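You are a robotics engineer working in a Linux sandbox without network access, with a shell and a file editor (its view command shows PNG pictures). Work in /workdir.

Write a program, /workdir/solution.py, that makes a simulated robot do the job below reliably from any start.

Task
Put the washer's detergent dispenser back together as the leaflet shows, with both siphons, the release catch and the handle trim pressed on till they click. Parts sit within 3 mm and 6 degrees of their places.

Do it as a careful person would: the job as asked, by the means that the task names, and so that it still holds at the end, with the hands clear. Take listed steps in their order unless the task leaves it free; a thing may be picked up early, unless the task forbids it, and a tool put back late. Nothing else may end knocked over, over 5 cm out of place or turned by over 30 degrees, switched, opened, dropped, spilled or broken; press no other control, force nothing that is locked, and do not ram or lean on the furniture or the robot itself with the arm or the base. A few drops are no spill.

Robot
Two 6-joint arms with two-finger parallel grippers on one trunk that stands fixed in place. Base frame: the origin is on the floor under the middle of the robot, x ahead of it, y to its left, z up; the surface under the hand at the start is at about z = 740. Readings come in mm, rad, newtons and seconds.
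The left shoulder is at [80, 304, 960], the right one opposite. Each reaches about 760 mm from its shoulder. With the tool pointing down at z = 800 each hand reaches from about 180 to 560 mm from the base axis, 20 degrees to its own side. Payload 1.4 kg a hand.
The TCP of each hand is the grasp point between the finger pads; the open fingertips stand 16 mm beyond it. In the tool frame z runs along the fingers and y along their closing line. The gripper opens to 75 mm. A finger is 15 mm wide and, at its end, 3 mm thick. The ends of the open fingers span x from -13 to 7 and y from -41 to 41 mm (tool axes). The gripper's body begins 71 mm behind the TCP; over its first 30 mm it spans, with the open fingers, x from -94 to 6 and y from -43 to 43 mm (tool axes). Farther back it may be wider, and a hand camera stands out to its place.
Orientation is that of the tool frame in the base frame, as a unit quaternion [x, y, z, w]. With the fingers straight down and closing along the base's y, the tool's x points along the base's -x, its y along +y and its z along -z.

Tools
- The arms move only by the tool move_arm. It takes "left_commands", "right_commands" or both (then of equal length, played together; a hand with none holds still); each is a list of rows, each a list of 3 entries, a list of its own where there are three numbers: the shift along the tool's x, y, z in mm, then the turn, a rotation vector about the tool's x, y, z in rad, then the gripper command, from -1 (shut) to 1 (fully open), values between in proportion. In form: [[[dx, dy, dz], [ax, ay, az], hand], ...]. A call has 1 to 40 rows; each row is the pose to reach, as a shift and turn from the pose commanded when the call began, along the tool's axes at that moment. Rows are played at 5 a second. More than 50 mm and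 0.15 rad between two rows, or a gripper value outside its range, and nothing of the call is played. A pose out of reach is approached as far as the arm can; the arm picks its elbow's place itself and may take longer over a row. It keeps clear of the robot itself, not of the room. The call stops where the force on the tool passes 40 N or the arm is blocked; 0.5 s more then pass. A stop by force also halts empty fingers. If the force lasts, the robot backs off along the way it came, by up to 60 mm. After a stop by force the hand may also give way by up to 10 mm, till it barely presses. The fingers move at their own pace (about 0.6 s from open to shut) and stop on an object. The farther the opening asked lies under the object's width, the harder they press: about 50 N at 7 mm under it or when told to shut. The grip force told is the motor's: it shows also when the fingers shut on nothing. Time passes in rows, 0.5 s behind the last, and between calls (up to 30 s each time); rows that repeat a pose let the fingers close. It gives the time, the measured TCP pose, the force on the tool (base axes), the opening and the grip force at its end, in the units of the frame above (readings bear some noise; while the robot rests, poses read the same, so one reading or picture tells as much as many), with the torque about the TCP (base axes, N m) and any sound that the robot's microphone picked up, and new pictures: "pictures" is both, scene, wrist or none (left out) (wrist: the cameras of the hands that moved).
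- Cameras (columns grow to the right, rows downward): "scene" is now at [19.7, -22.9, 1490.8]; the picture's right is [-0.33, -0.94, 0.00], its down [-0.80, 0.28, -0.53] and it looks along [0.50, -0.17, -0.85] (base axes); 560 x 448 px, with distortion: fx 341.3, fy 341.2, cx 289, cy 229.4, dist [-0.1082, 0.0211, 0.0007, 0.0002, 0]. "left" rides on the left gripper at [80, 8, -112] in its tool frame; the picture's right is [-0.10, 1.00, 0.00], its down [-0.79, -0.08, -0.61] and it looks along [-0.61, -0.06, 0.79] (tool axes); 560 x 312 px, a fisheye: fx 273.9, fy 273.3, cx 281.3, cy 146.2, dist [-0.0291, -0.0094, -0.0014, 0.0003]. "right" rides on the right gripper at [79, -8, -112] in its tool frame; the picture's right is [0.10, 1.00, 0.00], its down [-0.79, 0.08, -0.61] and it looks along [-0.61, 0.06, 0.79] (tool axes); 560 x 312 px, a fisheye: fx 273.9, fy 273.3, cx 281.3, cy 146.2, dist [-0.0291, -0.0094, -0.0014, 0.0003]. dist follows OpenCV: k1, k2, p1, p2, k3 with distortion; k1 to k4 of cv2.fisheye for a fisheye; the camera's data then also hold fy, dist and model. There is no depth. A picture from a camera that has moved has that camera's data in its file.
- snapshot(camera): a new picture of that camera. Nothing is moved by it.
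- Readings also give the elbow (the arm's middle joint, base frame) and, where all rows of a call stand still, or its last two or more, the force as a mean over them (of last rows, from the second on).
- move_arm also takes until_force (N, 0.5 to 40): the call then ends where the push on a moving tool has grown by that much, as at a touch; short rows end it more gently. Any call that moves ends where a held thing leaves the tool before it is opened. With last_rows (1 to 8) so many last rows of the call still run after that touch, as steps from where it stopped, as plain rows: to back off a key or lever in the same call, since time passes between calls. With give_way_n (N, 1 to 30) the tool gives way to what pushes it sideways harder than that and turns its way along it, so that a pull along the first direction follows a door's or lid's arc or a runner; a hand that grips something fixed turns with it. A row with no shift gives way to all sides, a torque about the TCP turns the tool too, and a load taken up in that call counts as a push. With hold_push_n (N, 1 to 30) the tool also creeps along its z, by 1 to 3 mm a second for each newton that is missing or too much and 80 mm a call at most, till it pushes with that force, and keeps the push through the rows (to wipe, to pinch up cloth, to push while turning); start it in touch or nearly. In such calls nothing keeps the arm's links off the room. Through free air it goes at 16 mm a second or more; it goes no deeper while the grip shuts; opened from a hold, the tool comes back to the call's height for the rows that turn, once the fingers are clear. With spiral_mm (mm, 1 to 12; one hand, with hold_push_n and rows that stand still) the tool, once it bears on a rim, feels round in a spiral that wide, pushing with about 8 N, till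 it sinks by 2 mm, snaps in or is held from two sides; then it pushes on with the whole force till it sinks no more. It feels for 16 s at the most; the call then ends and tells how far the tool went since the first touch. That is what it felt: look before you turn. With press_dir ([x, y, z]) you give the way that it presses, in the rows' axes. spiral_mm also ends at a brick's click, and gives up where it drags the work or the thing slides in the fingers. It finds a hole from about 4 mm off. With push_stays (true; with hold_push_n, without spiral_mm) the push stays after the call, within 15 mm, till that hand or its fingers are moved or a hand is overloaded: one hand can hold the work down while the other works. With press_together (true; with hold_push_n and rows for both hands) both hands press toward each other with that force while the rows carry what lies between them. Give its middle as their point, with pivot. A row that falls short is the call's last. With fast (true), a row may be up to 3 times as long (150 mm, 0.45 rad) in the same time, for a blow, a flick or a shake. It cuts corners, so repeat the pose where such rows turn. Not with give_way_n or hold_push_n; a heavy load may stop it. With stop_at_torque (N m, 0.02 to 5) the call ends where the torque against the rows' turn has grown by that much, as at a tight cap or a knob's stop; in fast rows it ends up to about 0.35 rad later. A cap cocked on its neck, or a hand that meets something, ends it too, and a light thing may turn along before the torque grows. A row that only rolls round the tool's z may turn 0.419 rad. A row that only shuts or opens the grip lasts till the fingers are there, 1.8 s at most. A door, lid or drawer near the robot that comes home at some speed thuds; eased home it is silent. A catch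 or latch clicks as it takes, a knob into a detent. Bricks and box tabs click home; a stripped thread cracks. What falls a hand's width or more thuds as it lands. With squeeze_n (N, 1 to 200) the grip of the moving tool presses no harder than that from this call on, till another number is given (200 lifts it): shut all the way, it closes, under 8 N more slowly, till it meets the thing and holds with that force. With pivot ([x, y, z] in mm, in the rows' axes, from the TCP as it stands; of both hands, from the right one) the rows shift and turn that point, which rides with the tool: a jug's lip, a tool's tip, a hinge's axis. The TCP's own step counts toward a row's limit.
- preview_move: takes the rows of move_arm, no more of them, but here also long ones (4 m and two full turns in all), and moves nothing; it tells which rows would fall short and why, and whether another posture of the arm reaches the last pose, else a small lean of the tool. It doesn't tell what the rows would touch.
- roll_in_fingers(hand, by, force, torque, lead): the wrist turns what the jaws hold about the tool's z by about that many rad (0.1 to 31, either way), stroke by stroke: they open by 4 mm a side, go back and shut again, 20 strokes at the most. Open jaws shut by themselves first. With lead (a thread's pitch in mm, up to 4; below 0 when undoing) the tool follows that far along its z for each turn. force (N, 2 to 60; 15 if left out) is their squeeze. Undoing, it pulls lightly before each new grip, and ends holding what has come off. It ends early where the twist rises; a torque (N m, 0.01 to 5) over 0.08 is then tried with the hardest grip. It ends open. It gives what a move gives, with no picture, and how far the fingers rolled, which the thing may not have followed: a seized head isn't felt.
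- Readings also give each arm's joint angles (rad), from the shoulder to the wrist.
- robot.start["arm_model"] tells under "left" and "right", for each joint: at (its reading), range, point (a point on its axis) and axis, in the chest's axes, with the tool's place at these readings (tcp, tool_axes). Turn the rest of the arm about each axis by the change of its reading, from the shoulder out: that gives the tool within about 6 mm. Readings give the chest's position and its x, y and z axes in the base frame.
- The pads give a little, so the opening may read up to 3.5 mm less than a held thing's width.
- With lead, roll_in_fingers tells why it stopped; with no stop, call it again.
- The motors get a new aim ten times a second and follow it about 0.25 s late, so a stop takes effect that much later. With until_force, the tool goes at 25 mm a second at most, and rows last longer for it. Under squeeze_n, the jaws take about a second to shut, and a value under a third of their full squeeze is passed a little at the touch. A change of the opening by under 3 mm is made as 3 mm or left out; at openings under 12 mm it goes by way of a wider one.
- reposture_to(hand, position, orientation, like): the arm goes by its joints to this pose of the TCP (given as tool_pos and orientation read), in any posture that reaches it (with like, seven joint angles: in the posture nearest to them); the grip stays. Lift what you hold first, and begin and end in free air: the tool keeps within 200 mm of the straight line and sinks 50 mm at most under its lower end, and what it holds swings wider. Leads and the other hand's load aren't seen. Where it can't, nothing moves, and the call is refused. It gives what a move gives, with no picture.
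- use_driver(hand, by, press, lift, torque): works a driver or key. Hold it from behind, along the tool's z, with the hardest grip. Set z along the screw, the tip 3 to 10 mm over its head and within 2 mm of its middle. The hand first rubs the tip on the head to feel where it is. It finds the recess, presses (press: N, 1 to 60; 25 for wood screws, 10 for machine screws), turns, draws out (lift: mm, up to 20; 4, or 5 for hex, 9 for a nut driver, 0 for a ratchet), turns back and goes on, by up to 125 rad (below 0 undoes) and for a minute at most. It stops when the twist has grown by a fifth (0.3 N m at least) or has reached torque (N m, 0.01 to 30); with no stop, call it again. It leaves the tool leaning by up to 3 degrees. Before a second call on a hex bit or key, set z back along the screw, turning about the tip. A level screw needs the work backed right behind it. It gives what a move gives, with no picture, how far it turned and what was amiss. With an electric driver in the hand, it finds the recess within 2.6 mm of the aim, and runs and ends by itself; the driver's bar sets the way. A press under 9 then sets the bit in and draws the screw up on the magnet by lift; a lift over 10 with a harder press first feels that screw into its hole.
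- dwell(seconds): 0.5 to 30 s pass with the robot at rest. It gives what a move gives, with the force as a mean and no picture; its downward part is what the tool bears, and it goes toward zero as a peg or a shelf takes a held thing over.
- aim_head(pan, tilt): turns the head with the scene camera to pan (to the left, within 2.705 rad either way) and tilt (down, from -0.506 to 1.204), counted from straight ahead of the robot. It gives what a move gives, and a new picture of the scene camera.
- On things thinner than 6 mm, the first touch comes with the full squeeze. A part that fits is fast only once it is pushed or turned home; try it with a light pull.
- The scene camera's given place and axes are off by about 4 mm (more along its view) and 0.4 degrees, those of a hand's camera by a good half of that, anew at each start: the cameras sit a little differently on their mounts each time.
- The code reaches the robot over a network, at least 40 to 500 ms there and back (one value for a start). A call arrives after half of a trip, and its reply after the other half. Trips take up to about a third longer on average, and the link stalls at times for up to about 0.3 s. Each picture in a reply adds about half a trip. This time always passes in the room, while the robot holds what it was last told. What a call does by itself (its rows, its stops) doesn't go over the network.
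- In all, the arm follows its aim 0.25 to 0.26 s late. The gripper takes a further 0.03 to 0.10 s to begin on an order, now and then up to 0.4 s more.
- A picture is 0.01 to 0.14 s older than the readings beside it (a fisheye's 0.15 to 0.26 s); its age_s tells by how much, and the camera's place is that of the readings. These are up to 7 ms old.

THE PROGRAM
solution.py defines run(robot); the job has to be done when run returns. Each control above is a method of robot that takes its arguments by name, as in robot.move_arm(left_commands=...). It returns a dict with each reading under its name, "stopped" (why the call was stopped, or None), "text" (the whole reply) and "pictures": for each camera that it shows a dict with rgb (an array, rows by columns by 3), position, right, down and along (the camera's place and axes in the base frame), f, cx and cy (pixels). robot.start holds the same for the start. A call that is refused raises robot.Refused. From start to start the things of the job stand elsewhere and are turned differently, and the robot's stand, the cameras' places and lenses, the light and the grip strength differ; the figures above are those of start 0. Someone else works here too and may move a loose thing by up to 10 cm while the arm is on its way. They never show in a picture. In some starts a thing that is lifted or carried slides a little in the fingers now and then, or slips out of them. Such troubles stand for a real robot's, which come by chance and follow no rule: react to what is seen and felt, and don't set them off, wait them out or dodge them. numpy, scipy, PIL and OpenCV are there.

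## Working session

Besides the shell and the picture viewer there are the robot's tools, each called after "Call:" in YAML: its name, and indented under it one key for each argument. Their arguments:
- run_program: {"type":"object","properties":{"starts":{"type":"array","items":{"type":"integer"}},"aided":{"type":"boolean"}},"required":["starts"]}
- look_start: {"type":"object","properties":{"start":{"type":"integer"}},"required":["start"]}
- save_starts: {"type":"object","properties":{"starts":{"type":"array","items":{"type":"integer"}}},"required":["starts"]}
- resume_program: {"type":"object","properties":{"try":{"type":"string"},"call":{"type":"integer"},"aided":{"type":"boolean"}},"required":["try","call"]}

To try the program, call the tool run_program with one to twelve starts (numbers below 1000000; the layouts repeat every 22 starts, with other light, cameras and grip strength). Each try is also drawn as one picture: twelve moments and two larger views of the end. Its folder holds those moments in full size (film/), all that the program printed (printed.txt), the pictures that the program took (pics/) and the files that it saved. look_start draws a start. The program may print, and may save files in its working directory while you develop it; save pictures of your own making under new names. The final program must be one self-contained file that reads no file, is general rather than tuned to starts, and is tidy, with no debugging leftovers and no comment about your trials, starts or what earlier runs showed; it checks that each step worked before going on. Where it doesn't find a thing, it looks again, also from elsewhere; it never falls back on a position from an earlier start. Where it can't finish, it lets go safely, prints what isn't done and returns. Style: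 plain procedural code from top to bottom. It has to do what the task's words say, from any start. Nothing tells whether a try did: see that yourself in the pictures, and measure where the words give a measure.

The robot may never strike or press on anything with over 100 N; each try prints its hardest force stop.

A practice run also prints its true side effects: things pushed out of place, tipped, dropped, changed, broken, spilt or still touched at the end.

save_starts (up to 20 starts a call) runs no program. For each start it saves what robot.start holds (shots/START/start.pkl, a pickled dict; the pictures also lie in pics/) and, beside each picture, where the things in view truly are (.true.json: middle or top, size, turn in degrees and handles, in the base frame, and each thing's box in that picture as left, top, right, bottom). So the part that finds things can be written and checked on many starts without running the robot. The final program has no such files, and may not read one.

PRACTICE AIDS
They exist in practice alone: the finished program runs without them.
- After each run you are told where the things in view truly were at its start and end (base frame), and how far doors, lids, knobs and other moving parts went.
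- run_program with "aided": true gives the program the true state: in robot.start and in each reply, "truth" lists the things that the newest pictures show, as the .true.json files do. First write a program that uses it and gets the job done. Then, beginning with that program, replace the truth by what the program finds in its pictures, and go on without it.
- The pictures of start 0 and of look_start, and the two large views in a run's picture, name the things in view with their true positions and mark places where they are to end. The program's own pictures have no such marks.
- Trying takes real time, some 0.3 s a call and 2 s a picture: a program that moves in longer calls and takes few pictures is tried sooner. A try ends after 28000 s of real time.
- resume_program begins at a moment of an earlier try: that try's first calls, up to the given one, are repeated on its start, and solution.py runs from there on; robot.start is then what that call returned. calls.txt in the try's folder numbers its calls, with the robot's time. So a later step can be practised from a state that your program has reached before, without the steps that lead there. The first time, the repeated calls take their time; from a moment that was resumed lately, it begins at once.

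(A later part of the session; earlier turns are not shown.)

```bash
cd /workdir; cat src/p3*.py src/p4*.py
```

```text
# ---------------------------------------------------------------- pictures

BLOOM = 0.4  # pixels by which glare and blur may widen or narrow an outline all round
SHRINK = 0.6  # mm by which gloss and rounded edges may make a thing look smaller or larger


def project(view, points):
    """Pixels of points given in the camera's frame."""
    k, x, y, z = view['dist'], points[..., 0], points[..., 1], points[..., 2]
    if view['model'] == 'fisheye':
        r = np.hypot(x, y) + 1e-9
        t = np.minimum(np.arctan2(r, z), 1.5)
        scale = t * (1 + t ** 2 * (k[0] + t ** 2 * (k[1] + t ** 2 * (k[2] + t ** 2 * k[3])))) / r
        a, b = x * scale, y * scale
    else:
        x, y = np.clip(x / np.maximum(z, 1), -2, 2), np.clip(y / np.maximum(z, 1), -2, 2)
        r = x * x + y * y
        scale = 1 + r * (k[0] + r * (k[1] + r * k[4]))
        a = x * scale + 2 * k[2] * x * y + k[3] * (r + 2 * x * x)
        b = y * scale + 2 * k[3] * x * y + k[2] * (r + 2 * y * y)
    return np.stack([view['f'] * a + view['cx'], view['fy'] * b + view['cy']], -1)


def rays(view, pixels):
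    """Directions in the camera's frame in which the pixels look."""
    matrix = np.array([[view['f'], 0, view['cx']], [0, view['fy'], view['cy']], [0, 0, 1]])
    undistort = cv2.fisheye.undistortPoints if view['model'] == 'fisheye' else cv2.undistortPoints
    flat = undistort(np.array(pixels, float).reshape(-1, 1, 2), matrix, np.array(view['dist'], float))[:, 0]
    return unit(np.c_[flat, np.ones(len(flat))]).reshape(np.shape(pixels)[:-1] + (3,))


def sample(image, pixels):
    flat = pixels.reshape(-1, 2).astype(np.float32)
    grid = np.pad(flat, ((0, 500 - len(flat) % 500), (0, 0))).reshape(-1, 500, 2)
    values = cv2.remap(image, grid, None, cv2.INTER_LINEAR, borderMode=cv2.BORDER_REPLICATE)
    return values.reshape((-1,) + image.shape[2:])[:len(flat)].reshape(pixels.shape[:-1] + image.shape[2:])


def in_picture(view, pixels, border=4):
    rows, columns = view['rgb'].shape[:2]
    fits = (pixels > border).all(-1) & (pixels[..., 0] < columns - 1 - border) & (pixels[..., 1] < rows - 1 - border)
    if view['model'] == 'fisheye':
        fits &= np.linalg.norm(pixels - (view['cx'], view['cy']), axis=-1) < 265
    return fits


def make_view(picture):
    """A picture with its camera's pose and its colours balanced on the grey gripper or on the white things."""
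    view = dict(picture, maps={}, screens=[])
    axes = np.array([picture['right'], picture['down'], picture['along']]).T
    view['pose'] = pose(picture['position'], Rotation.from_matrix(axes).as_matrix())
    view['colour'] = rgb = picture['rgb'].astype(np.float32)
    if picture['model'] == 'fisheye':
        neutral = rgb[-40:-10, 220:340].reshape(-1, 3).mean(0)
    else:
        pixels = rgb.reshape(-1, 3)
        pixels = pixels[pixels.max(1) < 252]
        neutral = np.median(pixels[pixels.sum(1) >= np.percentile(pixels.sum(1), 85)], 0)
    view['log'] = np.log(cv2.GaussianBlur(rgb, (0, 0), 0.5) * (neutral.mean() / neutral).astype(np.float32) + 8)
    return view


def likeness(view, name):
    """A map that is about 1 higher on the named thing than around it."""
    if name not in view['maps']:
        log = view['log']
        a, b = log[..., 0] - log[..., 1], log[..., 2] - log[..., 1]
        strength = np.hypot(a, b)
        if name in HUES:
            low, high = HUES[name]
            off = np.abs((np.degrees(np.arctan2(b, a)) - (low + high) / 2 + 180) % 360 - 180) - (high - low) / 2
            value = np.clip((strength - (0.33 if name == 'blue siphon' else 0.2)) / 0.35, 0, 1) * np.clip(1 - off / 8, 0, 1)
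        elif name == 'fingers':
            value = -log.mean(2) / 0.3
        elif name == 'front panel':
            value = (0.45 * log[..., 1] + 2.2 * np.clip(a - b, -0.5, 0.05) - 2 * np.clip(strength - 0.35, 0, 0.4)) / 0.5
        else:
            value = (log[..., 1] + 1.2 * np.clip(a - b, -0.5, 0.05) - 2 * np.clip(strength - 0.35, 0, 0.4)) / 0.5
        view['maps'][name] = value.astype(np.float32)
    return view['maps'][name]


def ray_hits(boxes, starts, ways, reach, grow=-0.05):
    ways = np.where(np.abs(ways) < 1e-9, 1e-9, ways)[:, None]
    t1, t2 = (boxes[:, 0::2] - grow - starts[:, None]) / ways, (boxes[:, 1::2] + grow - starts[:, None]) / ways
    enter, leave = np.minimum(t1, t2).max(-1), np.maximum(t1, t2).min(-1)
    return ((enter < leave) & (leave > 0) & (enter < reach)).any(1)


def screened(view, points):
    """Which points (camera frame) lie behind the fingers or behind other things."""
    hidden = np.zeros(len(points), bool)
    for kind, T, body in view['screens']:
        eye, local = T[:3, 3], apply(T, points)
        if kind == 'boxes':
            hidden |= ray_hits(body, local + unit(eye - local) * 2.5, eye - local, 1, 1.2)
        else:
            start, rate = local @ body[:, :3].T + body[:, 3] - 0.8, (eye - local) @ body[:, :3].T
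            t = -start / np.where(np.abs(rate) < 1e-9, 1e-9, rate)
            enter, leave = np.where(rate < 0, t, 0).max(1), np.where(rate >= 0, t, 1).min(1)
            hidden |= np.maximum(enter, 0) < np.minimum(leave, 1)
    return hidden


def outline(view, name, T):
    """The edges in sight of a thing at pose T in the camera's frame.

    Gives their points (the thing's frame), pixels, normals in the picture, whether the thing's likeness
    falls off along that normal, and the share of its edges that is in sight.
    """
    shape, eye = SHAPE[name], inv(T)[:3, 3]
    edges = [shape['edges']]
    for x, y, radius, low, high in shape['cylinders']:
        toward = np.array([eye[0] - x, eye[1] - y, 0])
        spread = np.arccos(min(1, radius / np.linalg.norm(toward)))
        for sign in (-1, 1):
            out = turn(Z * sign * spread) @ unit(toward)
            edges.append([[out * radius + (x, y, z), Z, unit(toward), 2 * out - unit(toward)]
                          for z in np.arange(low + 2, high - 1.9, shape['spacing'] * 0.7)])
    point, along, a, b = np.concatenate(edges).transpose(1, 0, 2)
    sight = unit(eye - point)
    face_a, face_b = np.sum(sight * a, 1), np.sum(sight * b, 1)
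    keep = (np.maximum(face_a, face_b) > 0.12) & ~ray_hits(shape['opaque'], point, eye - point, 1)
    out = a + b
    if name == 'dispenser':
        out = np.where(a[:, 2:] > 0.5, b, a)
        keep &= (np.maximum(a[:, 2], b[:, 2]) > 0.5) & (point[:, 2] > 38)
        border = np.ones(len(point), bool)
    else:
        border = (face_a * face_b <= 0) & ~ray_hits(shape['opaque'], point + out * 0.8, -sight, 1e3)
        if name == 'handle trim':
            top = np.where(a[:, 2] > 0.5, face_a, np.where(b[:, 2] > 0.5, face_b, -1)) > 0.12
            out, border, keep = np.where(a[:, 2:] > 0.5, b, a), top, keep & top
    if name in ROUNDING:
        square = np.abs(np.sum(a * b, 1)) < 0.01
        rounded = np.abs(along[:, 1]) > 0.5 if name in PLATES else square & (np.minimum(a[:, 2], b[:, 2]) > -0.5)
        bulge = unit(np.abs(face_b)[:, None] * a + np.abs(face_a)[:, None] * b) - a - b
        point, keep = point + ROUNDING[name] * bulge * rounded[:, None], keep & (border | ~rounded)
    point, along, out, border = point[keep], along[keep], out[keep], border[keep]
    seen = apply(T, point)
    pixel = project(view, seen)
    tangent = project(view, apply(T, point + along * 0.1)) - pixel
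    normal = unit(tangent[:, ::-1] * (-1, 1))
    normal *= np.where(np.sum((project(view, apply(T, point + out * 0.1)) - pixel) * normal, 1) < 0, -1, 1)[:, None]
    clear = in_picture(view, pixel) & ~screened(view, seen)
    return point[clear], pixel[clear], normal[clear], border[clear], clear.sum() / max(len(clear), 1)


def either_way(view, name):
    """Whether the thing may be lighter or darker than what is behind it, as the white panel is from close by."""
    return name == 'front panel' and view['model'] == 'fisheye'


def contrast(view, name, pixel, normal, shifts, blur):
    """How well an outline parts the thing's likeness from its surroundings, for each shift in the picture."""
    key = (name, blur)
    if key not in view['maps']:
        view['maps'][key] = cv2.GaussianBlur(likeness(view, name), (0, 0), blur)
    image, at, gap = view['maps'][key], pixel + shifts[:, None], normal * (0.7 + blur)
    drop = (sample(image, at - gap) - sample(image, at + gap)) / 0.6
    return np.clip(np.maximum(drop, -1.5 * drop) if either_way(view, name) else drop, -0.5, 1).mean(1)


def search(view, name, guesses, stiffness, reach, step=2.0):
    """Slides each guess (camera frame) by up to reach pixels, on the way that a stiffness matrix makes easiest.

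    Gives rows of score, slid pose and guess, best first.
    """
    line = np.arange(-np.ceil(reach / step), np.ceil(reach / step) + 1) * step
    shifts = np.stack(np.meshgrid(line, line), -1).reshape(-1, 2)
    found = []
    for T in guesses:
        _, pixel, normal, border, share = outline(view, name, T)
        pixel, normal = (pixel, normal) if either_way(view, name) else (pixel[border], normal[border])
        if len(pixel) < 8:
            continue
        some = np.linspace(0, len(pixel) - 1, min(len(pixel), 140)).astype(int)
        scores = contrast(view, name, pixel[some], normal[some], shifts, step * 0.5)
        scores -= 0.04 * np.sum((shifts / (reach + step)) ** 2, 1)
        centre = apply(T, SHAPE[name]['middle'])
        ray = rays(view, project(view, centre) + shifts[scores.argmax()])
        slide = ray * (ray @ stiffness @ centre) / (ray @ stiffness @ ray) - centre
        found.append((scores.max() * min(1, 0.4 + 1.5 * share), shifted(T, slide), T))
    return sorted(found, key=lambda item: -item[0])


def edge_offsets(view, name, pixel, normal, border, reach):
    """For each edge point the distance along its normal to the edge in the picture, and a weight."""
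    steps = np.arange(-reach - 1, reach + 1.01, 0.5)
    line = pixel[:, None] + steps[:, None] * normal[:, None]
    aside = (normal[:, ::-1] * (-0.8, 0.8))[:, None]
    colour = sum(sample(view['colour'], line + k * aside) for k in (-1, 0, 1)) / 3
    slope = np.linalg.norm(colour[:, 2:] - colour[:, :-2], axis=2) / 1.73
    line, steps = line[:, 1:-1], steps[1:-1]
    like = likeness(view, name)
    inner, outer = sample(like, line - 1.8 * normal[:, None]), sample(like, line + 1.8 * normal[:, None])
    trust = np.clip((inner - outer) / 0.4, 0, 1)
    crease = np.clip(np.minimum(inner, outer) * 2, 0, 1) if name in HUES else np.ones_like(inner)
    trust = np.where(border[:, None], trust, 0.6 * crease * (reach < 2.6))
    trust = np.maximum(trust, 0.6 * either_way(view, name))
    peak = (slope[:, 1:-1] > slope[:, :-2]) & (slope[:, 1:-1] >= slope[:, 2:])
    merit = np.where(peak, np.sqrt(slope * 1.0)[:, 1:-1] * trust[:, 1:-1], 0) * np.exp(-0.5 * (steps[1:-1] / reach) ** 2)
    rows, best = np.arange(len(pixel)), merit.argmax(1) + 1
    before, top, after = slope[rows, best - 1], slope[rows, best], slope[rows, best + 1]
    offset = steps[best] + np.clip(0.25 * (before - after) / np.minimum(before - 2 * top + after, -1e-6), -0.5, 0.5)
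    return offset, np.clip((top - 2.5) / 12, 0, 1) * trust[rows, best] * (merit.max(1) > 0)


def refine(view, name, T, prior, information, reaches=(5, 4, 3, 2, 2, 1.5)):
    """Fits the thing's edges to the picture, held toward a prior pose (information: about the thing's own axes).

    Gives the pose in the camera's frame, the share of its border that fits, and what the picture tells of the pose.
    """
    fit, told = 0.0, np.zeros((6, 6))
    for reach in reaches:
        point, pixel, normal, border, in_sight = outline(view, name, T)
        if border.sum() < 8:
            return T, 0.0, told
        offset, weight = edge_offsets(view, name, pixel, normal, border, reach)
        nudges = np.diag([0.1, 0.1, 0.1, 0.002, 0.002, 0.002])
        rates = np.stack([np.sum((project(view, apply(T @ to_pose(n), point)) - pixel) * normal, 1) / n.sum() for n in nudges], 1)
        nearer = rates[:, :3] @ (inv(T)[:3, 3] - SHAPE[name]['middle'])
        rates, held = np.c_[rates, border * BLOOM, nearer * SHRINK / np.median(SHAPE[name]['size'])], block_diag(information, 1, 1)
        away, step = np.r_[to_step(inv(prior) @ T), 0, 0], np.zeros(8)
        for width in (reach * 0.6, reach * 0.4, reach * 0.25, max(0.35, reach * 0.15)):
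            miss = offset - rates @ step
            share = weight / (1 + (miss / width) ** 2) ** 1.5 / (0.5 + 0.25 * reach) ** 2
            told = rates.T @ (rates * share[:, None])
            step = np.linalg.solve(told + held, rates.T @ (share * offset) - held @ away)
        T, told = T @ to_pose(step[:6]), told[:6, :6]
        fit = np.mean((np.abs(offset - rates @ step) < 0.8)[border] * np.clip(weight[border] * 3, 0, 1))
    return T, fit * (1 if name == 'dispenser' else min(1, 0.3 + 2 * in_sight)), told


def spread(millimetres, degrees, frame=np.eye(4)):
    """Information matrix for standard deviations along and about the axes of a frame, given in the thing's own."""
    into = np.kron(np.eye(2), frame[:3, :3].T)
    into[:3, 3:] = frame[:3, :3].T @ np.cross(np.eye(3), frame[:3, 3]).T
    return into.T @ np.diag(1 / np.r_[np.broadcast_to(millimetres, 3), np.broadcast_to(degrees, 3) * DEG] ** 2) @ into


def gripper_screens(camera_in_tool, opening):
    screens = [('boxes', camera_in_tool, PALM)]
    for sign in (-1, 1):
        for rows in (slice(0, 5), slice(4, 7), slice(6, 9)):
            planes = np.unique(ConvexHull(finger_corners(opening, sign, FINGER[rows])).equations.round(5), axis=0)
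            screens.append(('planes', camera_in_tool, planes))
    return screens


# ---------------------------------------------------------------- moving

hands = {'left': {}, 'right': {}}
heard = {'click': False}


def true_pose_at(hand, read, drift=None):
    """Where the tool truly is at a reading; the drift is an offset of each joint and a shift of the whole arm."""
    drift = hands[hand]['drift'] if drift is None else drift
    return shifted(tool_for(hand, joints_for(hand, read)[0] + drift[:6]), drift[6:])


def reading_for(hand, T):
    drift = hands[hand]['drift']
    return tool_for(hand, joints_for(hand, shifted(T, -drift[6:]))[0] - drift[:6])


def tool(hand):
    return true_pose_at(hand, hands[hand]['read'])


def note(reply):
    for hand, state in hands.items():
        if hand + '_tool_pos' in reply:
            state['read'] = pose(reply[hand + '_tool_pos'], Rotation.from_quat(reply[hand + '_orientation']).as_matrix())
            state['width'], state['joints'] = reply[hand + '_gripper_width'], reply[hand + '_joint angles']
    heard['click'] |= any(sound in str(reply.get('heard')) for sound in ('snap', 'click'))
    return reply


def take_aim(robot, hand):
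    """Commands the pose where the hand is, for after a move that fell short nothing tells what is commanded."""
    state = hands[hand]
    state['aim'] = shifted(state['read'], Z * 3)
    try:
        note(robot.reposture_to(hand=hand, position=state['aim'][:3, 3].tolist(), like=list(state['joints']),
                                orientation=Rotation.from_matrix(state['aim'][:3, :3]).as_quat().tolist()))
    except robot.Refused:
        LOG('reposture refused')  # DEV
        state['aim'] = state['read']


def play(robot, hand, path, pictures='none'):
    """Sends the hand along poses as its motors read them; gives the last reply."""
    state = hands[hand]
    for first in range(0, len(path), 40):
        part = path[first:first + 40]
        steps = [to_step(inv(state['aim']) @ T) for T in part]
        rows = [[step[:3].tolist(), step[3:].tolist(), float(np.clip(state['opening'] / 37.5 - 1, -1, 1))] for step in steps]
        wanted = pictures if first + 40 >= len(path) else 'none'
        reply = note(robot.move_arm(**{hand + '_commands': rows}, pictures=wanted))
        globals()['SENT'] = part[-1]; SAID(hand, reply)  # DEV
        state['aim'] = part[-1]
        state['short'] = bool(reply['stopped']) or 'out of reach' in reply['text']
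        if state['short']:
            take_aim(robot, hand)
            return dict(reply, pictures={})
    return reply


def line(start, end, pace=25.0, swing=0.1):
    """Poses on the straight way between two poses, at most pace mm and swing rad apart."""
    step = to_step(inv(start) @ end)
    count = int(max(np.linalg.norm(step[:3]) / pace, np.linalg.norm(step[3:]) / swing)) + 1
    return [start @ to_pose(step * (k + 1) / count) for k in range(count)]


def arc(hand, start, end):
    """Poses on the way between two poses on which all joints turn evenly, easing in and out."""
    first, last = joints_for(hand, start)[0], joints_for(hand, end)[0]
    fine = np.array([tool_for(hand, q) for q in np.linspace(first, last, 13)])
    steps = np.array([to_step(inv(a) @ b) for a, b in zip(fine, fine[1:])])
    longest = max(np.linalg.norm(steps[:, :3], axis=1).max() / 32, np.linalg.norm(steps[:, 3:], axis=1).max() / 0.1)
    share = np.linspace(0, 1, int(12 * longest * 1.3) + 2)[1:]
    share = 0.4 * share + 0.6 * share ** 2 * (3 - 2 * share)
    return [tool_for(hand, first + (last - first) * u) for u in share]


def lag(hand):
    """What turns a true pose near the present one into the pose to command for it."""
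    return hands[hand]['aim'] @ inv(tool(hand))


def slide(robot, hand, target, pace=12.0, pictures='none'):
    """Moves the tool straight from where it truly is to a true pose."""
    path = line(hands[hand]['aim'], lag(hand) @ target, pace, pace / 200)
    return play(robot, hand, path + path[-1:], pictures)


def lower(robot, hand, depth, pace=3.0):
    """Lowers the aim straight down; the soft arm presses on whatever stops it. Gives how far the hand sank."""
    state = hands[hand]
    level, path = state['read'][2, 3], line(state['aim'], shifted(state['aim'], -Z * depth), pace)
    play(robot, hand, path + path[-1:] * 2)
    return level - state['read'][2, 3]


def touch_down(robot, hand, steps):
    """Lowers the hand by small steps till something holds it up."""
    for _ in range(steps):
        if lower(robot, hand, 4) < 1.5:
            break


def bear(robot, hand, force):
    """Makes the soft arm, held up where it is, bear with a force at its fingertips; gives the force that it feels."""
    state = hands[hand]
    q = joints_for(hand, state['read'])[0]
    levers = np.array([apply(tool_for(hand, q + nudge) - tool_for(hand, q), Z * 12) / 1e-4 for nudge in np.eye(6) * 1e-4])
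    target = tool_for(hand, q + levers @ force / JOINT_STIFFNESS)
    return np.array(play(robot, hand, line(state['aim'], target, 5) + [target] * 2)[hand + '_force'])


def set_jaws(robot, hand, opening):
    hands[hand]['opening'] = opening
    play(robot, hand, [hands[hand]['aim']] * 6)
```

```bash
cd /workdir; cat src/p5*.py src/p6*.py
```

```text
# ---------------------------------------------------------------- keeping track of things

places = {}
seated = {}
# The filter's state: the drift of each arm and the pose of each landmark.
OWN = {'left': slice(0, 9), 'right': slice(9, 18), 'dispenser': slice(18, 24), 'rest': slice(24, 30)}
landmarks = {}
doubt = np.zeros((30, 30))


def wake(robot):
    note(robot.start)
    for hand, state in hands.items():
        state.update(aim=state['read'], opening=75.0, load=None, grip=None, short=False, looks=0, drift=np.zeros(9))
        state.update(camera=inv(state['read']) @ make_view(robot.start['pictures'][hand])['pose'], mount_known=spread(2.5, 0.01))
        q = joints_for(hand, pose(arm_base(hand) + (380, 0, -130), DOWN))[0]
        levers = np.array([(tool_for(hand, q + nudge) - tool_for(hand, q))[:3, 3] / 1e-4 for nudge in np.eye(6) * 1e-4]).T
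        causes = np.block([[np.eye(6), np.zeros((6, 3))], [-levers, np.eye(3)]]) * np.r_[[1.3 * DEG] * 6, [3.0] * 3]
        doubt[OWN[hand], OWN[hand]] = causes @ causes.T


def place(name, T):
    places[name] = T
    if name == 'dispenser':
        places.update({part: T @ seat for part, seat in seated.items()})


def middle_of(name):
    return apply(places[name], SHAPE[name]['middle'])


def find_mount(hand, view):
    """Corrects the camera's place on the hand by the outline of the open fingers."""
    state = hands[hand]
    prior = inv(state['camera'])
    T, fit, told = refine(view, 'fingers', prior, prior, state['mount_known'], (12, 10, 7, 5, 3, 2, 1.5))
    if fit > 0.6:
        state['camera'], state['mount_known'] = inv(T), state['mount_known'] + told


def hand_view(robot, hand, reply):
    """The picture of the hand's camera, with its true pose and with the gripper as a screen."""
    state = hands[hand]
    if hand not in reply.get('pictures', {}):
        reply = note(robot.snapshot(camera=hand))
    view = make_view(reply['pictures'][hand])
    if state['width'] > 74.5 and state['mount_known'][2, 2] < 3:
        find_mount(hand, view)
    view.update(hand=hand, pose=tool(hand) @ state['camera'], gripper=gripper_screens(state['camera'], state['width']))
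    if state['load']:
        place(state['load'], tool(hand) @ state['held'])
    return view


def set_screens(view, name):
    """Makes everything but the named thing a screen in this view."""
    view['screens'] = list(view.get('gripper', []))
    for other, T in places.items():
        if other != name:
            view['screens'].append(('boxes', inv(T) @ view['pose'], SHAPE[other]['opaque']))


def best_fit(view, name, guesses, frame, reach, millimetres, degrees):
    """The best fit within reach mm of guesses that are sure to so many mm and degrees in a frame.

    Gives the pose, how well it fits and what the picture tells of it.
    """
    to_camera = inv(view['pose'])
    guesses, frame = [to_camera @ T for T in guesses], to_camera @ frame
    pixels = reach * view['f'] / np.linalg.norm(apply(guesses[0], SHAPE[name]['middle']))
    fits = [(guesses[0], 0.0, np.zeros((6, 6)))]
    for _, T, guess in search(view, name, guesses, spread(millimetres, 1, frame)[:3, :3], pixels, 1.0 + pixels / 20)[:3]:
        fits.append(refine(view, name, T, guess, spread(millimetres, degrees, inv(guess) @ frame)))
        if fits[-1][1] > 0.85:
            break
    T, fit, told = max(fits, key=lambda item: item[1])
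    return view['pose'] @ T, fit, told


def see(view, name, reach=6.0, turns=(0,), loose=1.0, enough=0.5):
    """Looks for a thing that rests near its known place; notes the place and gives how well it fits."""
    set_screens(view, name)
    frame, sure = pose(middle_of(name)), (np.array((2.5, 2.5, 1.5)) * loose, (0.6 * loose, 0.6 * loose, 5))
    found = [best_fit(view, name, [turned(places[name], Z * angle * DEG, middle_of(name)) for angle in turns], frame, reach, *sure)]
    if name == 'dispenser' and reach > 6 and found[0][1] < 0.85:
        # Its long walls also fit a place that is off along them.
        found += [best_fit(view, name, [found[0][0] @ pose(Y * step)], frame, 4, *sure) for step in (-13, -6, 6, 13)]
    T, fit, view['told'] = max(found, key=lambda item: item[1])
    if fit > enough:
        place(name, T)
    return fit


def see_load(view, in_full_sight=True):
    """Measures how the held thing sits in the fingers, where it may have slid; gives how well it fits."""
    state, now = hands[view['hand']], tool(view['hand'])
    name, grip, to_camera = state['load'], state['grip'], inv(state['camera'])
    set_screens(view, name)
    firm = spread((0.6, 0.5, 1.5), (0.5, 0.7, 0.5), inv(grip))
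    T, fit, _ = refine(view, name, to_camera @ state['held'], to_camera @ grip, firm, (4, 3, 2, 2, 1.5))
    T = view['pose'] @ T
    if fit < 0.7 and in_full_sight:
        guesses = [now @ pose(axes=turn(Y * angle * DEG)) @ grip for angle in range(-30, 31, 5)]
        slid, better, _ = best_fit(view, name, guesses, now, 12, (1.5, 0.6, 3), (0.8, 3, 0.8))
        LOG('    slid? %.2f %.2f' % (fit, better), fmt(inv(now) @ slid @ inv(grip)))  # DEV
        if better > max(fit + 0.2, 0.7):
            T, fit, state['grip'] = slid, better, inv(now) @ slid
    if fit > 0.45:
        state['held'] = inv(now) @ T
    place(name, now @ state['held'])
    return fit


def learn_drift(view, name):
    """One step of a Kalman filter that learns the joints' errors from a landmark that has just been seen."""
    hand, own, T = view['hand'], OWN[name], places[name]
    state, seen = hands[hand], inv(view['pose']) @ T
    off = to_step(inv(landmarks[name]) @ T) if name in landmarks else np.full(6, np.inf)
    if np.linalg.norm(off[:2]) > (20 if state['looks'] < 2 else 9) or abs(off[5]) > 6 * DEG:
        mat = 1.5 * (name == 'dispenser')
        landmarks[name] = pose((*T[:2, 3], TABLE_Z + mat), turn(aligning(T[:3, 2], Z)) @ T[:3, :3])
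        doubt[own], doubt[:, own] = 0, 0
        doubt[own, own] = inv(spread((30, 30, 0.5 + mat), (0.2 + mat / 4, 0.2 + mat / 4, 10)))

    def miss(change):
        camera = true_pose_at(hand, state['read'], state['drift'] + change[OWN[hand]]) @ state['camera']
        return to_step(inv(landmarks[name] @ to_pose(change[own])) @ camera @ seen)

    base = miss(np.zeros(30))
    rates = np.stack([(miss(nudge) - base) / 1e-4 for nudge in np.eye(30) * 1e-4], 1)
    noise = inv(view['told'] + spread(50, 20)) + inv(spread(1.5, 0.3))
    gain = doubt @ rates.T @ inv(rates @ doubt @ rates.T + noise)
    change = -gain @ base
    doubt[:] -= gain @ rates @ doubt
    for side in hands:
        hands[side]['drift'] = hands[side]['drift'] + change[OWN[side]]
    for mark in landmarks:
        landmarks[mark] = landmarks[mark] @ to_pose(change[OWN[mark]])
    state['looks'] += 1
    view['pose'] = tool(hand) @ state['camera']
    place(name, view['pose'] @ seen)


def see_landmarks(view):
    """Learns from the dispenser and the slotted rest where they are near and in good sight."""
    rough = hands[view['hand']]['looks'] == 0
    for name in ('dispenser', 'rest'):
        if name in places and np.linalg.norm(middle_of(name) - view['pose'][:3, 3]) < 330:
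            set_screens(view, name)
            if outline(view, name, inv(view['pose']) @ places[name])[4] > 0.4:
                if see(view, name, 30 if rough else 14, (-4, 0, 4), 6 if rough else 3, 0.75) > 0.75:
                    learn_drift(view, name)


# ---------------------------------------------------------------- the room

CELL, MAP_CORNER, MAP_SHAPE = 2.0, np.array([-100.0, -900.0]), (620, 900)
GRID = np.dstack([*(np.indices(MAP_SHAPE) * CELL + MAP_CORNER[:, None, None] + CELL / 2), np.full(MAP_SHAPE, TABLE_Z)])
room = {'bare': np.zeros(MAP_SHAPE, bool), 'floor': np.full(MAP_SHAPE, TABLE_Z + 160, np.float32)}


def cells(points):
    index = ((points[..., :2] - MAP_CORNER) / CELL).astype(int)
    return np.clip(index[..., 0], 0, MAP_SHAPE[0] - 1), np.clip(index[..., 1], 0, MAP_SHAPE[1] - 1)


def disc(radius):
    size = 2 * int(round(radius / CELL)) + 1
    return cv2.getStructuringElement(cv2.MORPH_ELLIPSE, (size, size))


def hull_of(mask):
    return cv2.fillConvexPoly(np.zeros(mask.shape, np.uint8), cv2.convexHull(cv2.findNonZero(mask.astype(np.uint8))), 1) > 0


def ground_under(points):
    """The cells under the hull of some points."""
    mask = np.zeros(MAP_SHAPE, bool)
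    mask[cells(points)] = True
    return hull_of(mask)


def blue_of_table(view):
    blue = cv2.GaussianBlur(view['log'][..., 2] - view['log'][..., 0], (0, 0), 1) > 0.2
    _, labels, sizes, _ = cv2.connectedComponentsWithStats(cv2.morphologyEx(blue.astype(np.uint8), cv2.MORPH_OPEN, disc(4)))
    return labels == 1 + sizes[1:, cv2.CC_STAT_AREA].argmax()


def see_table(view):
    """Notes where the table is bare and how far it goes. Beyond it and the robot there may be walls."""
    pixels = project(view, apply(inv(view['pose']), GRID.reshape(-1, 3))).reshape(*MAP_SHAPE, 2)
    room['bare'] |= (sample(blue_of_table(view).astype(np.float32), pixels) > 0.5) & in_picture(view, pixels)
    room['table'] = hull_of(room['bare'])
    x, y = GRID[..., 0], np.abs(GRID[..., 1])
    room['floor'] = np.where(hull_of(room['table'] | ((x < 300) & (y < 530))), TABLE_Z, 1400).astype(np.float32)
    room['floor'][(x < 160) & (y < 410)] = 895


def heights(things, floor=None):
    """The height of whatever stands on each cell."""
    top = (room['floor'] if floor is None else floor).copy()
    for name, T in things.items():
        points = apply(T, SHAPE[name]['skin'])
        np.maximum.at(top, cells(points), points[:, 2].astype(np.float32))
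    return top


def resting(name, up, yaw, spot):
    """The pose of a thing that rests with its middle over a spot, on the table or on the slotted rest."""
    R, level = turn(Z * yaw) @ turn(aligning(np.array(up, float) + 1e-9 * X, Z)), TABLE_Z
    if name in PARTS and 'rest' in places and (np.abs(apply(inv(places['rest']), (*spot[:2], level))[:2]) < (100, 65)).all():
        level += 6
    middle, lowest = R @ SHAPE[name]['middle'], (SHAPE[name]['corners'] @ R[2]).min()
    return pose((spot[0] - middle[0], spot[1] - middle[1], level - lowest), R)


def settle(name):
    """Sets the place of a thing down on the nearest of its ways to rest."""
    R = places[name][:3, :3]
    if name in SIPHONS and abs(R[2, 2]) < 0.7:
        R = np.array([Z, unit(np.cross(R[:, 2], Z)), unit(R[:, 2] * (1, 1, 0))]).T
    up = max(RESTS[name], key=lambda up: R[2] @ up)
    spin = turn(aligning(R @ up, Z)) @ R @ resting(name, up, 0, (0, 0))[:3, :3].T
    place(name, resting(name, up, np.arctan2(spin[1, 0], spin[0, 0]), middle_of(name)))


def likely_spots(view, name):
    """Points over the table where the picture shows something of the thing's colour that isn't yet known."""
    like, table = likeness(view, name), blue_of_table(view)
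    weight = like.copy() if name in HUES else (~table & (like > np.median(like[table]) + 0.4)).astype(np.float32)
    known = [(T, SHAPE[other]['corners']) for other, T in places.items()
             if other != name and (other != 'rest' or name == 'handle trim') and (name not in HUES or other == 'leaflet')]
    if name in HUES and 'dispenser' in places:
        known += [(places['dispenser'], skin((x - 8, x + 8, y - 8, y + 8, low, high), 99)) for x, y, _, low, high in POSTS]
    for T, corners in known:
        cv2.fillConvexPoly(weight, cv2.convexHull(project(view, apply(inv(view['pose']) @ T, corners)).astype(np.int32)), 0)
    width = np.sort(SHAPE[name]['size'])[1] * view['f'] / (view['pose'][2, 3] - TABLE_Z + 100)
    weight = cv2.GaussianBlur(weight * hull_of(table), (0, 0), min(width / 4, 3 if name in HUES else 8))
    level, least, spots = TABLE_Z + min(SHAPE[name]['size'][2] / 2, 130), max(0.04, 0.25 * weight.max()), []
    while weight.max() > least and len(spots) < 24:
        pixel = cv2.minMaxLoc(weight)[3]
        cv2.circle(weight, pixel, int(np.clip(width / 2, 9, 30)), 0, -1)
        ray, eye = view['pose'][:3, :3] @ rays(view, pixel), view['pose'][:3, 3]
        if ray[2] < -0.3:
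            spots.append(eye + ray * (level - eye[2]) / ray[2])
    return spots


def locate(view, name, spots, reach, ups):
    """Tries every turn of the thing, in each way to rest, within reach mm of the spots; gives the best fit and its pose."""
    set_screens(view, name)
    to_camera, size = inv(view['pose']), SHAPE[name]['size'].max()
    scale = view['f'] / np.linalg.norm(spots[0] - view['pose'][:3, 3])
    step, count = np.clip(max(size / 25, reach / 20) * scale, 1.2, 6), 36 if size > 80 else 18
    fits, level = [(0.0, 0.0, resting(name, ups[0], 0, spots[0]))], spread((30, 30, 2), 1, to_camera)[:3, :3]
    for up in ups:
        guesses = [to_camera @ resting(name, up, yaw, spot) for spot in spots for yaw in np.arange(count) * 2 * np.pi / count]
        for _, T, _ in search(view, name, guesses, level, reach * scale, step)[:8 if len(ups) == 1 else 5]:
            T = view['pose'] @ T
            middle = apply(T, SHAPE[name]['middle'])
            turns = [turned(T, Z * angle / count, middle) for angle in (-2, 0, 2)]
            T, fit, _ = best_fit(view, name, turns, pose(middle), 6 / scale, (8, 8, 2), (0.8, 0.8, 5))
            fits.append((fit + sum(found[0] for found in search(view, name, [to_camera @ T], level, 0, 1.5)), fit, T))
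    return max(fits, key=lambda item: item[0])[1:]


def see_room(view, names):
    """Looks for the named things in a picture that shows much of the table."""
    for name in names:
        spots, reach = likely_spots(view, name), np.clip(np.sort(SHAPE[name]['size'])[1] / 2, 14, 70)
        best = 0.5
        for ups in (RESTS[name][:1], RESTS[name][1:]):
            if spots and ups and best < 0.7:
                fit, T = locate(view, name, spots, reach, ups)
                if fit > best:
                    best, places[name] = fit + 0.1 * (fit < 0.6), T
                    settle(name)
        LOG('room', name, '%.2f' % best, middle_of(name) if name in places else None)  # DEV
    plates = [middle_of(name) for name in PLATES if name in places]
    if 'rest' in names and 'rest' in places and plates and apply(inv(places['rest']), plates)[:, 1].mean() > 0:
        places['rest'] = places['rest'] @ HALF_TURN
```

```bash
cd /workdir; cat src/p7*.py; cat src/p9*.py
```

```text
# ---------------------------------------------------------------- planning

def finger_outline():
    """Points on one finger, with y counted outward from its pad."""
    points = []
    for z in (16, 12, 8, 4, 0, -4, -9, -14, -20, -26, -32, -38, -44, -50):
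        back, thick = np.interp(-z, -FINGER[:, 0], FINGER[:, 1]), 2 + 0.39 * (16 - z)
        points += [(back, 0, z), (7.2, 0, z)] + [(x, thick, z) for x in np.linspace(back, 7.2, int((7.2 - back) / 9) + 2)]
    return np.array(points)


FINGER_POINTS = finger_outline()
BODY_POINTS = np.concatenate([skin((-98, 8, -52, 52, -100, -56), 22), skin((66, 96, -22, 22, -130, -98), 22),
                              skin((8, 66, -20, 20, -125, -104), 30), skin((-85, 0, -40, 40, -260, -130), 45)])
DISPENSER_GROUND = skin((-96, 96, -112, 96, 0, 0), 12)
STEP_COST = 1.2
LEAST_STEEP = -0.3  # how far down the fingers have to point at least
grasps = {}


def finger_points(openings):
    points = FINGER_POINTS + np.asarray(openings, float)[..., None, None] * Y / 2
    return np.concatenate([points, points * (1, -1, 1)], -2)


def grasps_of(name):
    """All ways to hold a thing: the tool's pose in the thing's frame, the point held, the width there and a cost."""
    if name not in grasps:
        found = []
        for point, axis, width, cost in HOLDS[name]:
            for closing in (np.array(axis), -np.array(axis)):
                for angle in np.arange(-130, 131, 10):
                    R = np.array([np.cross(Z, closing), closing, -Z]).T @ turn(Y * angle * DEG)
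                    for depth in (2, 4.5, 7, 10):
                        T = pose(point + R[:, 2] * (depth - 16), R)
                        points = np.concatenate([finger_points(width + 4), finger_points(width + 16), BODY_POINTS])
                        if not within(SHAPE[name]['bulk'] + (-1.2, 1.2) * 3, apply(T, points)).any():
                            found.append((T, point, width, cost + 0.03 * (10 - depth)))
        grasps[name] = dict(zip(('tool', 'point', 'width', 'cost'), map(np.array, zip(*found))))
    return grasps[name]


def obstacles(things):
    """Height maps in which the things are widened by a little and by a good margin."""
    top = heights(things)
    return cv2.dilate(top, disc(2)), cv2.dilate(top, disc(12))


def all_but(*names):
    return {name: T for name, T in places.items() if name not in names}


def headroom(points, top):
    return (points[..., 2] - top[cells(points)]).min(-1)


def arm_cost(hand, T, lift):
    """How awkward it is for the arm to reach these tool poses and to rise from them."""
    T = shifted(T, -hands[hand]['drift'][6:])
    joints, margin = joints_for(hand, T)
    margin = np.minimum(margin, joints_for(hand, shifted(T, Z * lift))[1])
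    lean, across = np.arccos(np.clip(-T[..., 2, 2], -1, 1)), np.clip(np.abs(joints[..., 0]) - 0.85, 0, 2) / 0.4
    return np.where(margin > 0.06, (lean / (55 * DEG)) ** 2 + across ** 2 + 1.2 * np.clip(1 - margin / 0.3, 0, 1) ** 2, np.inf)


def crowding(T, widths, maps, gaps):
    """How tight it is round the hand at these poses, and by how much the fingers can best open there."""
    costs, best = np.full(len(T), np.inf), np.zeros(len(T))
    for first in range(0, len(T), 2000):
        some = np.arange(first, min(first + 2000, len(T)))
        body = headroom(apply(T[some], BODY_POINTS), maps[1])
        some, body = some[body > 6], body[body > 6]
        for gap in gaps:
            points = apply(T[some], finger_points(np.minimum(widths[some] + gap, 75)))
            free = headroom(points, maps[0]) > 1.0
            some, body, points = some[free], body[free], points[free]
            costs[some] = 0.4 * (headroom(points, maps[1]) < 0) + 0.5 * np.clip(1 - body / 25, 0, 1) + 0.05 * (gaps[-1] - gap)
            best[some] = gap
    return costs, best


def holding_costs(name, poses, maps, lift=45, gaps=(8, 16, 24)):
    """For each hand, pose of the thing and grasp: the cost of holding it so. Also the gap for the fingers."""
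    grasp = grasps_of(name)
    ups = poses[:, 2, :3]
    at, by = np.nonzero((np.abs(ups @ grasp['tool'][:, :3, 1].T) < 0.06) & (ups @ grasp['tool'][:, :3, 2].T < LEAST_STEEP))
    T = poses[at] @ grasp['tool'][by]
    arm = np.array([arm_cost(hand, T, lift) for hand in hands])
    near = np.isfinite(arm).any(0)
    costs, gap = np.full((2, len(poses), len(grasp['cost'])), np.inf, np.float32), np.zeros((len(poses), len(grasp['cost'])))
    tight, gap[at[near], by[near]] = crowding(T[near], grasp['width'][by[near]], maps, gaps)
    costs[:, at[near], by[near]] = arm[:, near] + tight + grasp['cost'][by[near]] / 2
    return costs, gap


def picking_costs(name, maps):
    """For each hand and grasp: the cost of taking the thing from its place, the tool's pose on it and the opening.

    Out at the arm's reach the fingers may meet a loose thing askew; it then turns into line as they shut.
    """
    grasp, place = grasps_of(name), places[name]
    lift = 55 if name in PLATES else 40
    costs, gap = holding_costs(name, place[None], maps, lift)
    costs, tools, opening = costs[:, 0], np.array([grasp['tool']] * 2), np.array([grasp['width'] + gap[0]] * 2)
    T = place @ grasp['tool']
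    usable = np.nonzero((np.abs(T[:, 2, 1]) < 0.06) & (T[:, 2, 2] < LEAST_STEEP))[0]
    yaws, tilts = SKEWS.get(name, ((0,), (0,)))
    point, along = apply(place, grasp['point'][usable]), np.cross(T[usable, :3, 1], Z)
    for yaw, tilt in [(yaw, tilt) for yaw in yaws for tilt in tilts if yaw or tilt]:
        R = turn(Z * yaw * DEG) @ turn(along * tilt * DEG)
        askew = pose(point - (R @ point[..., None])[..., 0], R) @ T[usable]
        wide = grasp['width'][usable] + 0.5 * (abs(yaw) + abs(tilt))
        askew[:, 2, 3] += np.clip(TABLE_Z + 1.2 - apply(askew, finger_points(wide + 8))[..., 2].min(1), 0, 2.5)
        tight, gap = crowding(askew, wide, maps, (8, 16))
        for k, hand in enumerate(hands):
            cost = arm_cost(hand, askew, lift) + tight + grasp['cost'][usable] / 2 + 0.8 + (yaw / 25) ** 2 + (tilt / 18) ** 2
            better = cost < costs[k, usable]
            chosen = usable[better]
            costs[k, chosen], tools[k, chosen], opening[k, chosen] = cost[better], inv(place) @ askew[better], (wide + gap)[better]
    return costs, tools, np.minimum(opening, 75)


def seats_of(name):
    """The poses in the dispenser's frame in which the part is home."""
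    count = 12 if name in SIPHONS else 1 if name == 'front panel' else 2
    return pose(PARTS[name][0], turn(np.arange(count)[:, None] * Z * 2 * np.pi / count))


def seat_crowding(name):
    """For each seat and grasp: how tight it is round the hand in the dispenser, and the gap that the fingers can open by."""
    body, order, grasp = pose((500, 0, TABLE_Z)), list(PARTS), grasps_of(name)
    things = {other: body @ seats_of(other)[0] for other in order[:order.index(name)]}
    top = heights(dict(things, dispenser=body), np.full(MAP_SHAPE, TABLE_Z, np.float32))
    T = shifted((body @ seats_of(name)[:, None] @ grasp['tool']).reshape(-1, 4, 4), -Z * 4)
    costs, gap = np.full(len(T), np.inf), np.zeros(len(T))
    upright = T[:, 2, 2] < (-0.9 if name in CLICKING else -0.5)
    widths = np.tile(grasp['width'], len(seats_of(name)))[upright]
    costs[upright], gap[upright] = crowding(T[upright], widths, (cv2.dilate(top, disc(1)), cv2.dilate(top, disc(10))), (1, 5, 9))
    costs[gap < 5] = np.inf
    return costs.reshape(-1, len(grasp['cost'])), gap.reshape(-1, len(grasp['cost']))


def seating_costs(name, bodies, maps):
    """For each hand, pose of the dispenser, seat and grasp: the cost of fitting the part so."""
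    grasp, (tight, _) = grasps_of(name), seat_crowding(name)
    seat, by = np.nonzero(np.isfinite(tight))
    T = bodies[:, None] @ (seats_of(name)[seat] @ grasp['tool'][by])
    lean = np.arccos(np.clip(-T[..., 2, 2], -1, 1))
    blocked = np.array([headroom(apply(tools, BODY_POINTS[::3]), maps[1]) < 6 for tools in T])
    costs = []
    for hand in hands:
        cost = arm_cost(hand, T, PARTS[name][1] + 35) + tight[seat, by] + grasp['cost'][by] + (lean / (30 * DEG)) ** 2
        if name in CLICKING:
            # To press, the arm needs short levers, and room toward the trunk for the pose that it is then sent to.
            out = np.linalg.norm((T[..., :3, 3] - arm_base(hand))[..., :2], axis=-1)
            cost += (out / 480) ** 2 + np.clip((345 - T[..., 0, 3]) / 22, 0, 5) ** 2
        costs.append(np.where(blocked, np.inf, cost))
    return np.array(costs), seat, by


def footprint(name):
    low, high = SHAPE[name]['corners'].min(0), SHAPE[name]['corners'].max(0)
    return skin(np.c_[low, high], max(12, SHAPE[name]['size'].max() / 12))


def distance_to(mask):
    return cv2.distanceTransform((~mask).astype(np.uint8), cv2.DIST_L2, 3) * CELL


def room_to_take_plates():
    """The cells that a hand covers low down when it takes the plates, which may stand far out, in the easiest way."""
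    mask = np.zeros(MAP_SHAPE, bool)
    for name in PLATES:
        if name in places and name not in seated:
            costs, tools, _ = picking_costs(name, obstacles(all_but('dispenser', *PARTS)))
            points = apply(places[name] @ tools[np.unravel_index(costs.argmin(), costs.shape)], BODY_POINTS)
            if np.isfinite(costs.min()) and points[:, 2].min() < TABLE_Z + 95:
                mask |= ground_under(points[points[:, 2] < TABLE_Z + 95])
    return mask


def free_poses(name, keep_clear):
    """Ways to put the part down on bare table, with a cost for being near other things or walls."""
    space = distance_to((heights(all_but(name)) > TABLE_Z) | ~room['bare'] | keep_clear)
    spots = [(x, y) for x in range(250, 620, 45) for y in range(-495, 500, 45) if space[cells(np.array((x, y)))] > 25]
    ups = RESTS[name][:1] if name in PLATES or name == 'front panel' else RESTS[name]
    poses = np.array([resting(name, up, yaw, spot) for spot in spots for up in ups for yaw in np.arange(12) * np.pi / 6]).reshape(-1, 4, 4)
    gap, walls = space[cells(apply(poses, footprint(name)))].min(1), distance_to(room['floor'] > 1000)[cells(poses[:, :3, 3])]
    costs = np.where(gap > 18, np.clip(1 - gap / 60, 0, 1) + np.clip(2.5 - walls / 60, 0, 2) + 1.5 * (name in PLATES), np.inf)
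    chosen = np.random.default_rng(0).permutation(np.nonzero(np.isfinite(costs))[0])[:600]
    return poses[chosen], costs[chosen]


def cheapest_chain(pick, put, remaining, extra):
    """The first move of the cheapest chain of moves; gives its whole cost, the hand, the grasp and the pose's number.

    A chain ends at a pose for what remains to be done from there, and each pose on the way costs its extra.
    """
    for _ in range(3):
        onward = (put + (remaining + extra)[:, None]).min(1)
        remaining = np.minimum(remaining, (put + onward[:, None]).min((0, 2)) + STEP_COST)
    total = pick[:, None] + put + (remaining + extra)[:, None]
    hand, at, by = np.unravel_index(total.argmin(), total.shape)
    return total.min(), hand, by, at


def move_of(name, picking, hand, by, goal, gap, home):
    grasp = grasps_of(name)
    return {'name': name, 'hand': list(hands)[hand], 'pick': picking[1][hand, by], 'opening': picking[2][hand, by],
            'held': grasp['tool'][by], 'point': grasp['point'][by], 'width': grasp['width'][by], 'goal': goal, 'gap': gap, 'home': home}


def plan_part(name, body, keep_clear=None):
    """The next move that brings a part toward its seat in the dispenser at this pose, or only aside from some cells."""
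    maps, aside = obstacles(all_but(name)), keep_clear is not None
    picking = picking_costs(name, maps)
    seating, seat, by = seating_costs(name, body[None], obstacles(all_but('dispenser', name, *(PARTS if aside else seated))))
    direct = picking[0][:, by] + seating[:, 0]
    best, move = np.inf, None
    if not aside and np.isfinite(direct).any():
        best, (hand, k) = direct.min(), np.unravel_index(direct.argmin(), direct.shape)
        move = move_of(name, picking, hand, by[k], seats_of(name)[seat[k]], seat_crowding(name)[1][seat[k], by[k]], True)
    if best > picking[0].min() + seating.min() + STEP_COST + 0.6 or aside:
        poses, extra = free_poses(name, room_to_take_plates() | (keep_clear if aside else False))
        if len(poses):
            put, gap = holding_costs(name, poses, maps)
            remaining = (put[:, :, by] + seating).min((0, 2)) + STEP_COST
            cost, hand, grasp, at = cheapest_chain(picking[0], put, np.minimum(remaining, 50 if aside else np.inf), extra)
            if cost < best:
                best, move = cost, move_of(name, picking, hand, grasp, poses[at], gap[at, grasp], False)
    LOG('plan', name, '%.1f' % best, describe(move))  # DEV
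    return move


def plan_laying_by(hand):
    """A free place where the hand can put down what it holds, and the gap that the fingers can open by there."""
    state = hands[hand]
    poses, costs = free_poses(state['load'], room_to_take_plates())
    T = shifted(poses, Z * 2) @ inv(state['held'])
    tight, gap = crowding(T, np.full(len(T), state['width']), obstacles(all_but(state['load'])), (8, 16, 24))
    costs = costs + tight + arm_cost(hand, T, 45)
    return (poses[costs.argmin()], gap[costs.argmin()]) if np.isfinite(costs).any() else (state['origin'], 8)


def in_the_way(mask):
    """The loose parts that lie on or by some cells."""
    space = distance_to(mask)
    return [name for name in PARTS if name in places and name not in seated and space[cells(apply(places[name], footprint(name)))].min() < 18]


def plan_dispenser(worth):
    """The next move toward the pose where the dispenser is best worked on, if that is worth so much."""
    todo, needed = [name for name in PARTS if name not in seated], room_to_take_plates()
    fixed = obstacles(all_but('dispenser', *PARTS))
    space = distance_to((fixed[0] > TABLE_Z) | ~room['table'] | needed)
    bodies = np.array([resting('dispenser', Z, yaw, (x, y)) for x in range(280, 530, 30) for y in range(-320, 321, 40)
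                       for yaw in np.arange(18) * np.pi / 9])
    bodies = np.concatenate([places['dispenser'][None], bodies[space[cells(apply(bodies, DISPENSER_GROUND))].min(1) > 12]])
    ground = cells(apply(bodies, DISPENSER_GROUND))
    work, extra = 40.0 * needed[ground].any(1), np.full(len(bodies), STEP_COST)
    for name in todo:
        seating, _, by = seating_costs(name, bodies, fixed)
        pick = picking_costs(name, obstacles(all_but(name)))[0] if name in places else np.zeros((2, len(grasps_of(name)['cost'])))
        easiest = np.minimum(pick.min(1), 8)
        regrasped = np.minimum(easiest + STEP_COST + 1, easiest[::-1] + STEP_COST + 2.5) + 3 * (name in PLATES)
        work += np.minimum((np.minimum(pick[:, by], regrasped[:, None])[:, None] + seating).min((0, 2)), 40)
        if name in places:
            gap = distance_to(ground_under(apply(places[name], footprint(name))))[ground].min(1)
            work += 0.5 * np.clip(1 - gap / 50, 0, 1)
            extra += (gap < 18) * (8 if name in PLATES else 4 if name == 'front panel' else 1.5)
    picking = picking_costs('dispenser', obstacles(all_but('dispenser')))
    put, gap = holding_costs('dispenser', bodies, fixed)
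    cost, hand, by, at = cheapest_chain(picking[0], put, work, extra)
    LOG('work pose: stay %.1f move %.1f there %.1f' % (work[0], cost, work[at]))  # DEV
    if cost + worth >= work[0]:
        return None
    move = move_of('dispenser', picking, hand, by, bodies[at], gap[at, by], False)
    LOG(describe(move))  # DEV
    return move


# ---------------------------------------------------------------- the job

THINGS = ['leaflet', 'dispenser', 'front panel', 'rest', 'gel flap', 'bleach baffle', 'softener cover', 'release catch',
          'blue siphon', 'green siphon', 'handle trim']


def carry_out(robot, move):
    """Picks a thing up and puts it down or in, as planned."""
    globals()['MOVE'] = move  # DEV
    hand, name = move['hand'], move['name']
    if not pick(robot, move):
        return
    if not move['home']:
        put_down(robot, hand, move['goal'], move['gap'])
    elif not insert(robot, hand, move['goal']):
        LOG('PUT BACK', name)  # DEV
        put_down(robot, hand, *plan_laying_by(hand))
    elif make_fast(robot, hand, move['goal'], move['gap']):
        seated[name] = move['goal']
        place('dispenser', places['dispenser'])
        LOG('SEATED', name, 'clicked', heard['click'], 't=%.0f' % NOW[0])  # DEV


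def move_aside(robot, name, cells_wanted, body):
    move = plan_part(name, body, cells_wanted) if find(robot, name) else None
    if move:
        carry_out(robot, move)
    return move is not None


def arrange_dispenser(robot, worth):
    """Stands the dispenser where the hands can best work on it, if that is worth so much; gives whether anything was moved."""
    moved = False
    for _ in range(8):
        move = plan_dispenser(worth) if 'dispenser' in places else None
        if move is None:
            break
        site = ground_under(apply(move['goal'], DISPENSER_GROUND))
        in_way = [name for name in in_the_way(site) if not is_over_dispenser(name)]
        if not in_way:
            carry_out(robot, move)
            find(robot, 'dispenser')
            worth = max(worth, 1.5)
        elif not move_aside(robot, in_way[0], site, move['goal']):
            break
        moved = True
    return moved


def fit_part(robot, name):
    """Brings a part home, making room first where it has to; gives whether it is home."""
    for _ in range(12):
        if name in seated or not find(robot, name) or not ('dispenser' in places or find(robot, 'dispenser')):
            break
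        move = plan_part(name, places['dispenser'])
        if move:
            carry_out(robot, move)
            continue
        needed = room_to_take_plates()
        in_way = [other for other in in_the_way(needed) if other not in PLATES] if name in PLATES else []
        if not (move_aside(robot, in_way[0], needed, places['dispenser']) if in_way else arrange_dispenser(robot, 5)):
            break
    return name in seated


def check_all(robot):
    """Looks whether the parts that don't click have stayed on their seats; those that haven't count as loose again."""
    hand = min(hands, key=lambda hand: np.linalg.norm(middle_of('dispenser') - arm_base(hand)))
    poses, _, cost = viewpoints(hand, middle_of('dispenser'), 215, ['dispenser', *PARTS])
    for name in [name for name in seated if name not in CLICKING and len(poses)]:
        if not sits_home(robot, hand, look_from(robot, hand, poses[cost.argmin()]), name, seated[name]):
            del seated[name]


def run(robot):
    wake(robot)
    survey(robot, THINGS)
    arrange_dispenser(robot, 0)
    if all(fit_part(robot, name) for name in PARTS):
        check_all(robot)
        for name in PARTS:
            fit_part(robot, name)
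    for hand in hands:
        park(robot, hand)
    undone = [name for name in PARTS if name not in seated]
    print('Not fitted: ' + ', '.join(undone) if undone else 'The dispenser is together.')
    LOG('t=%.0f' % NOW[0], '\n' + '.' * 2500)  # DEV
```

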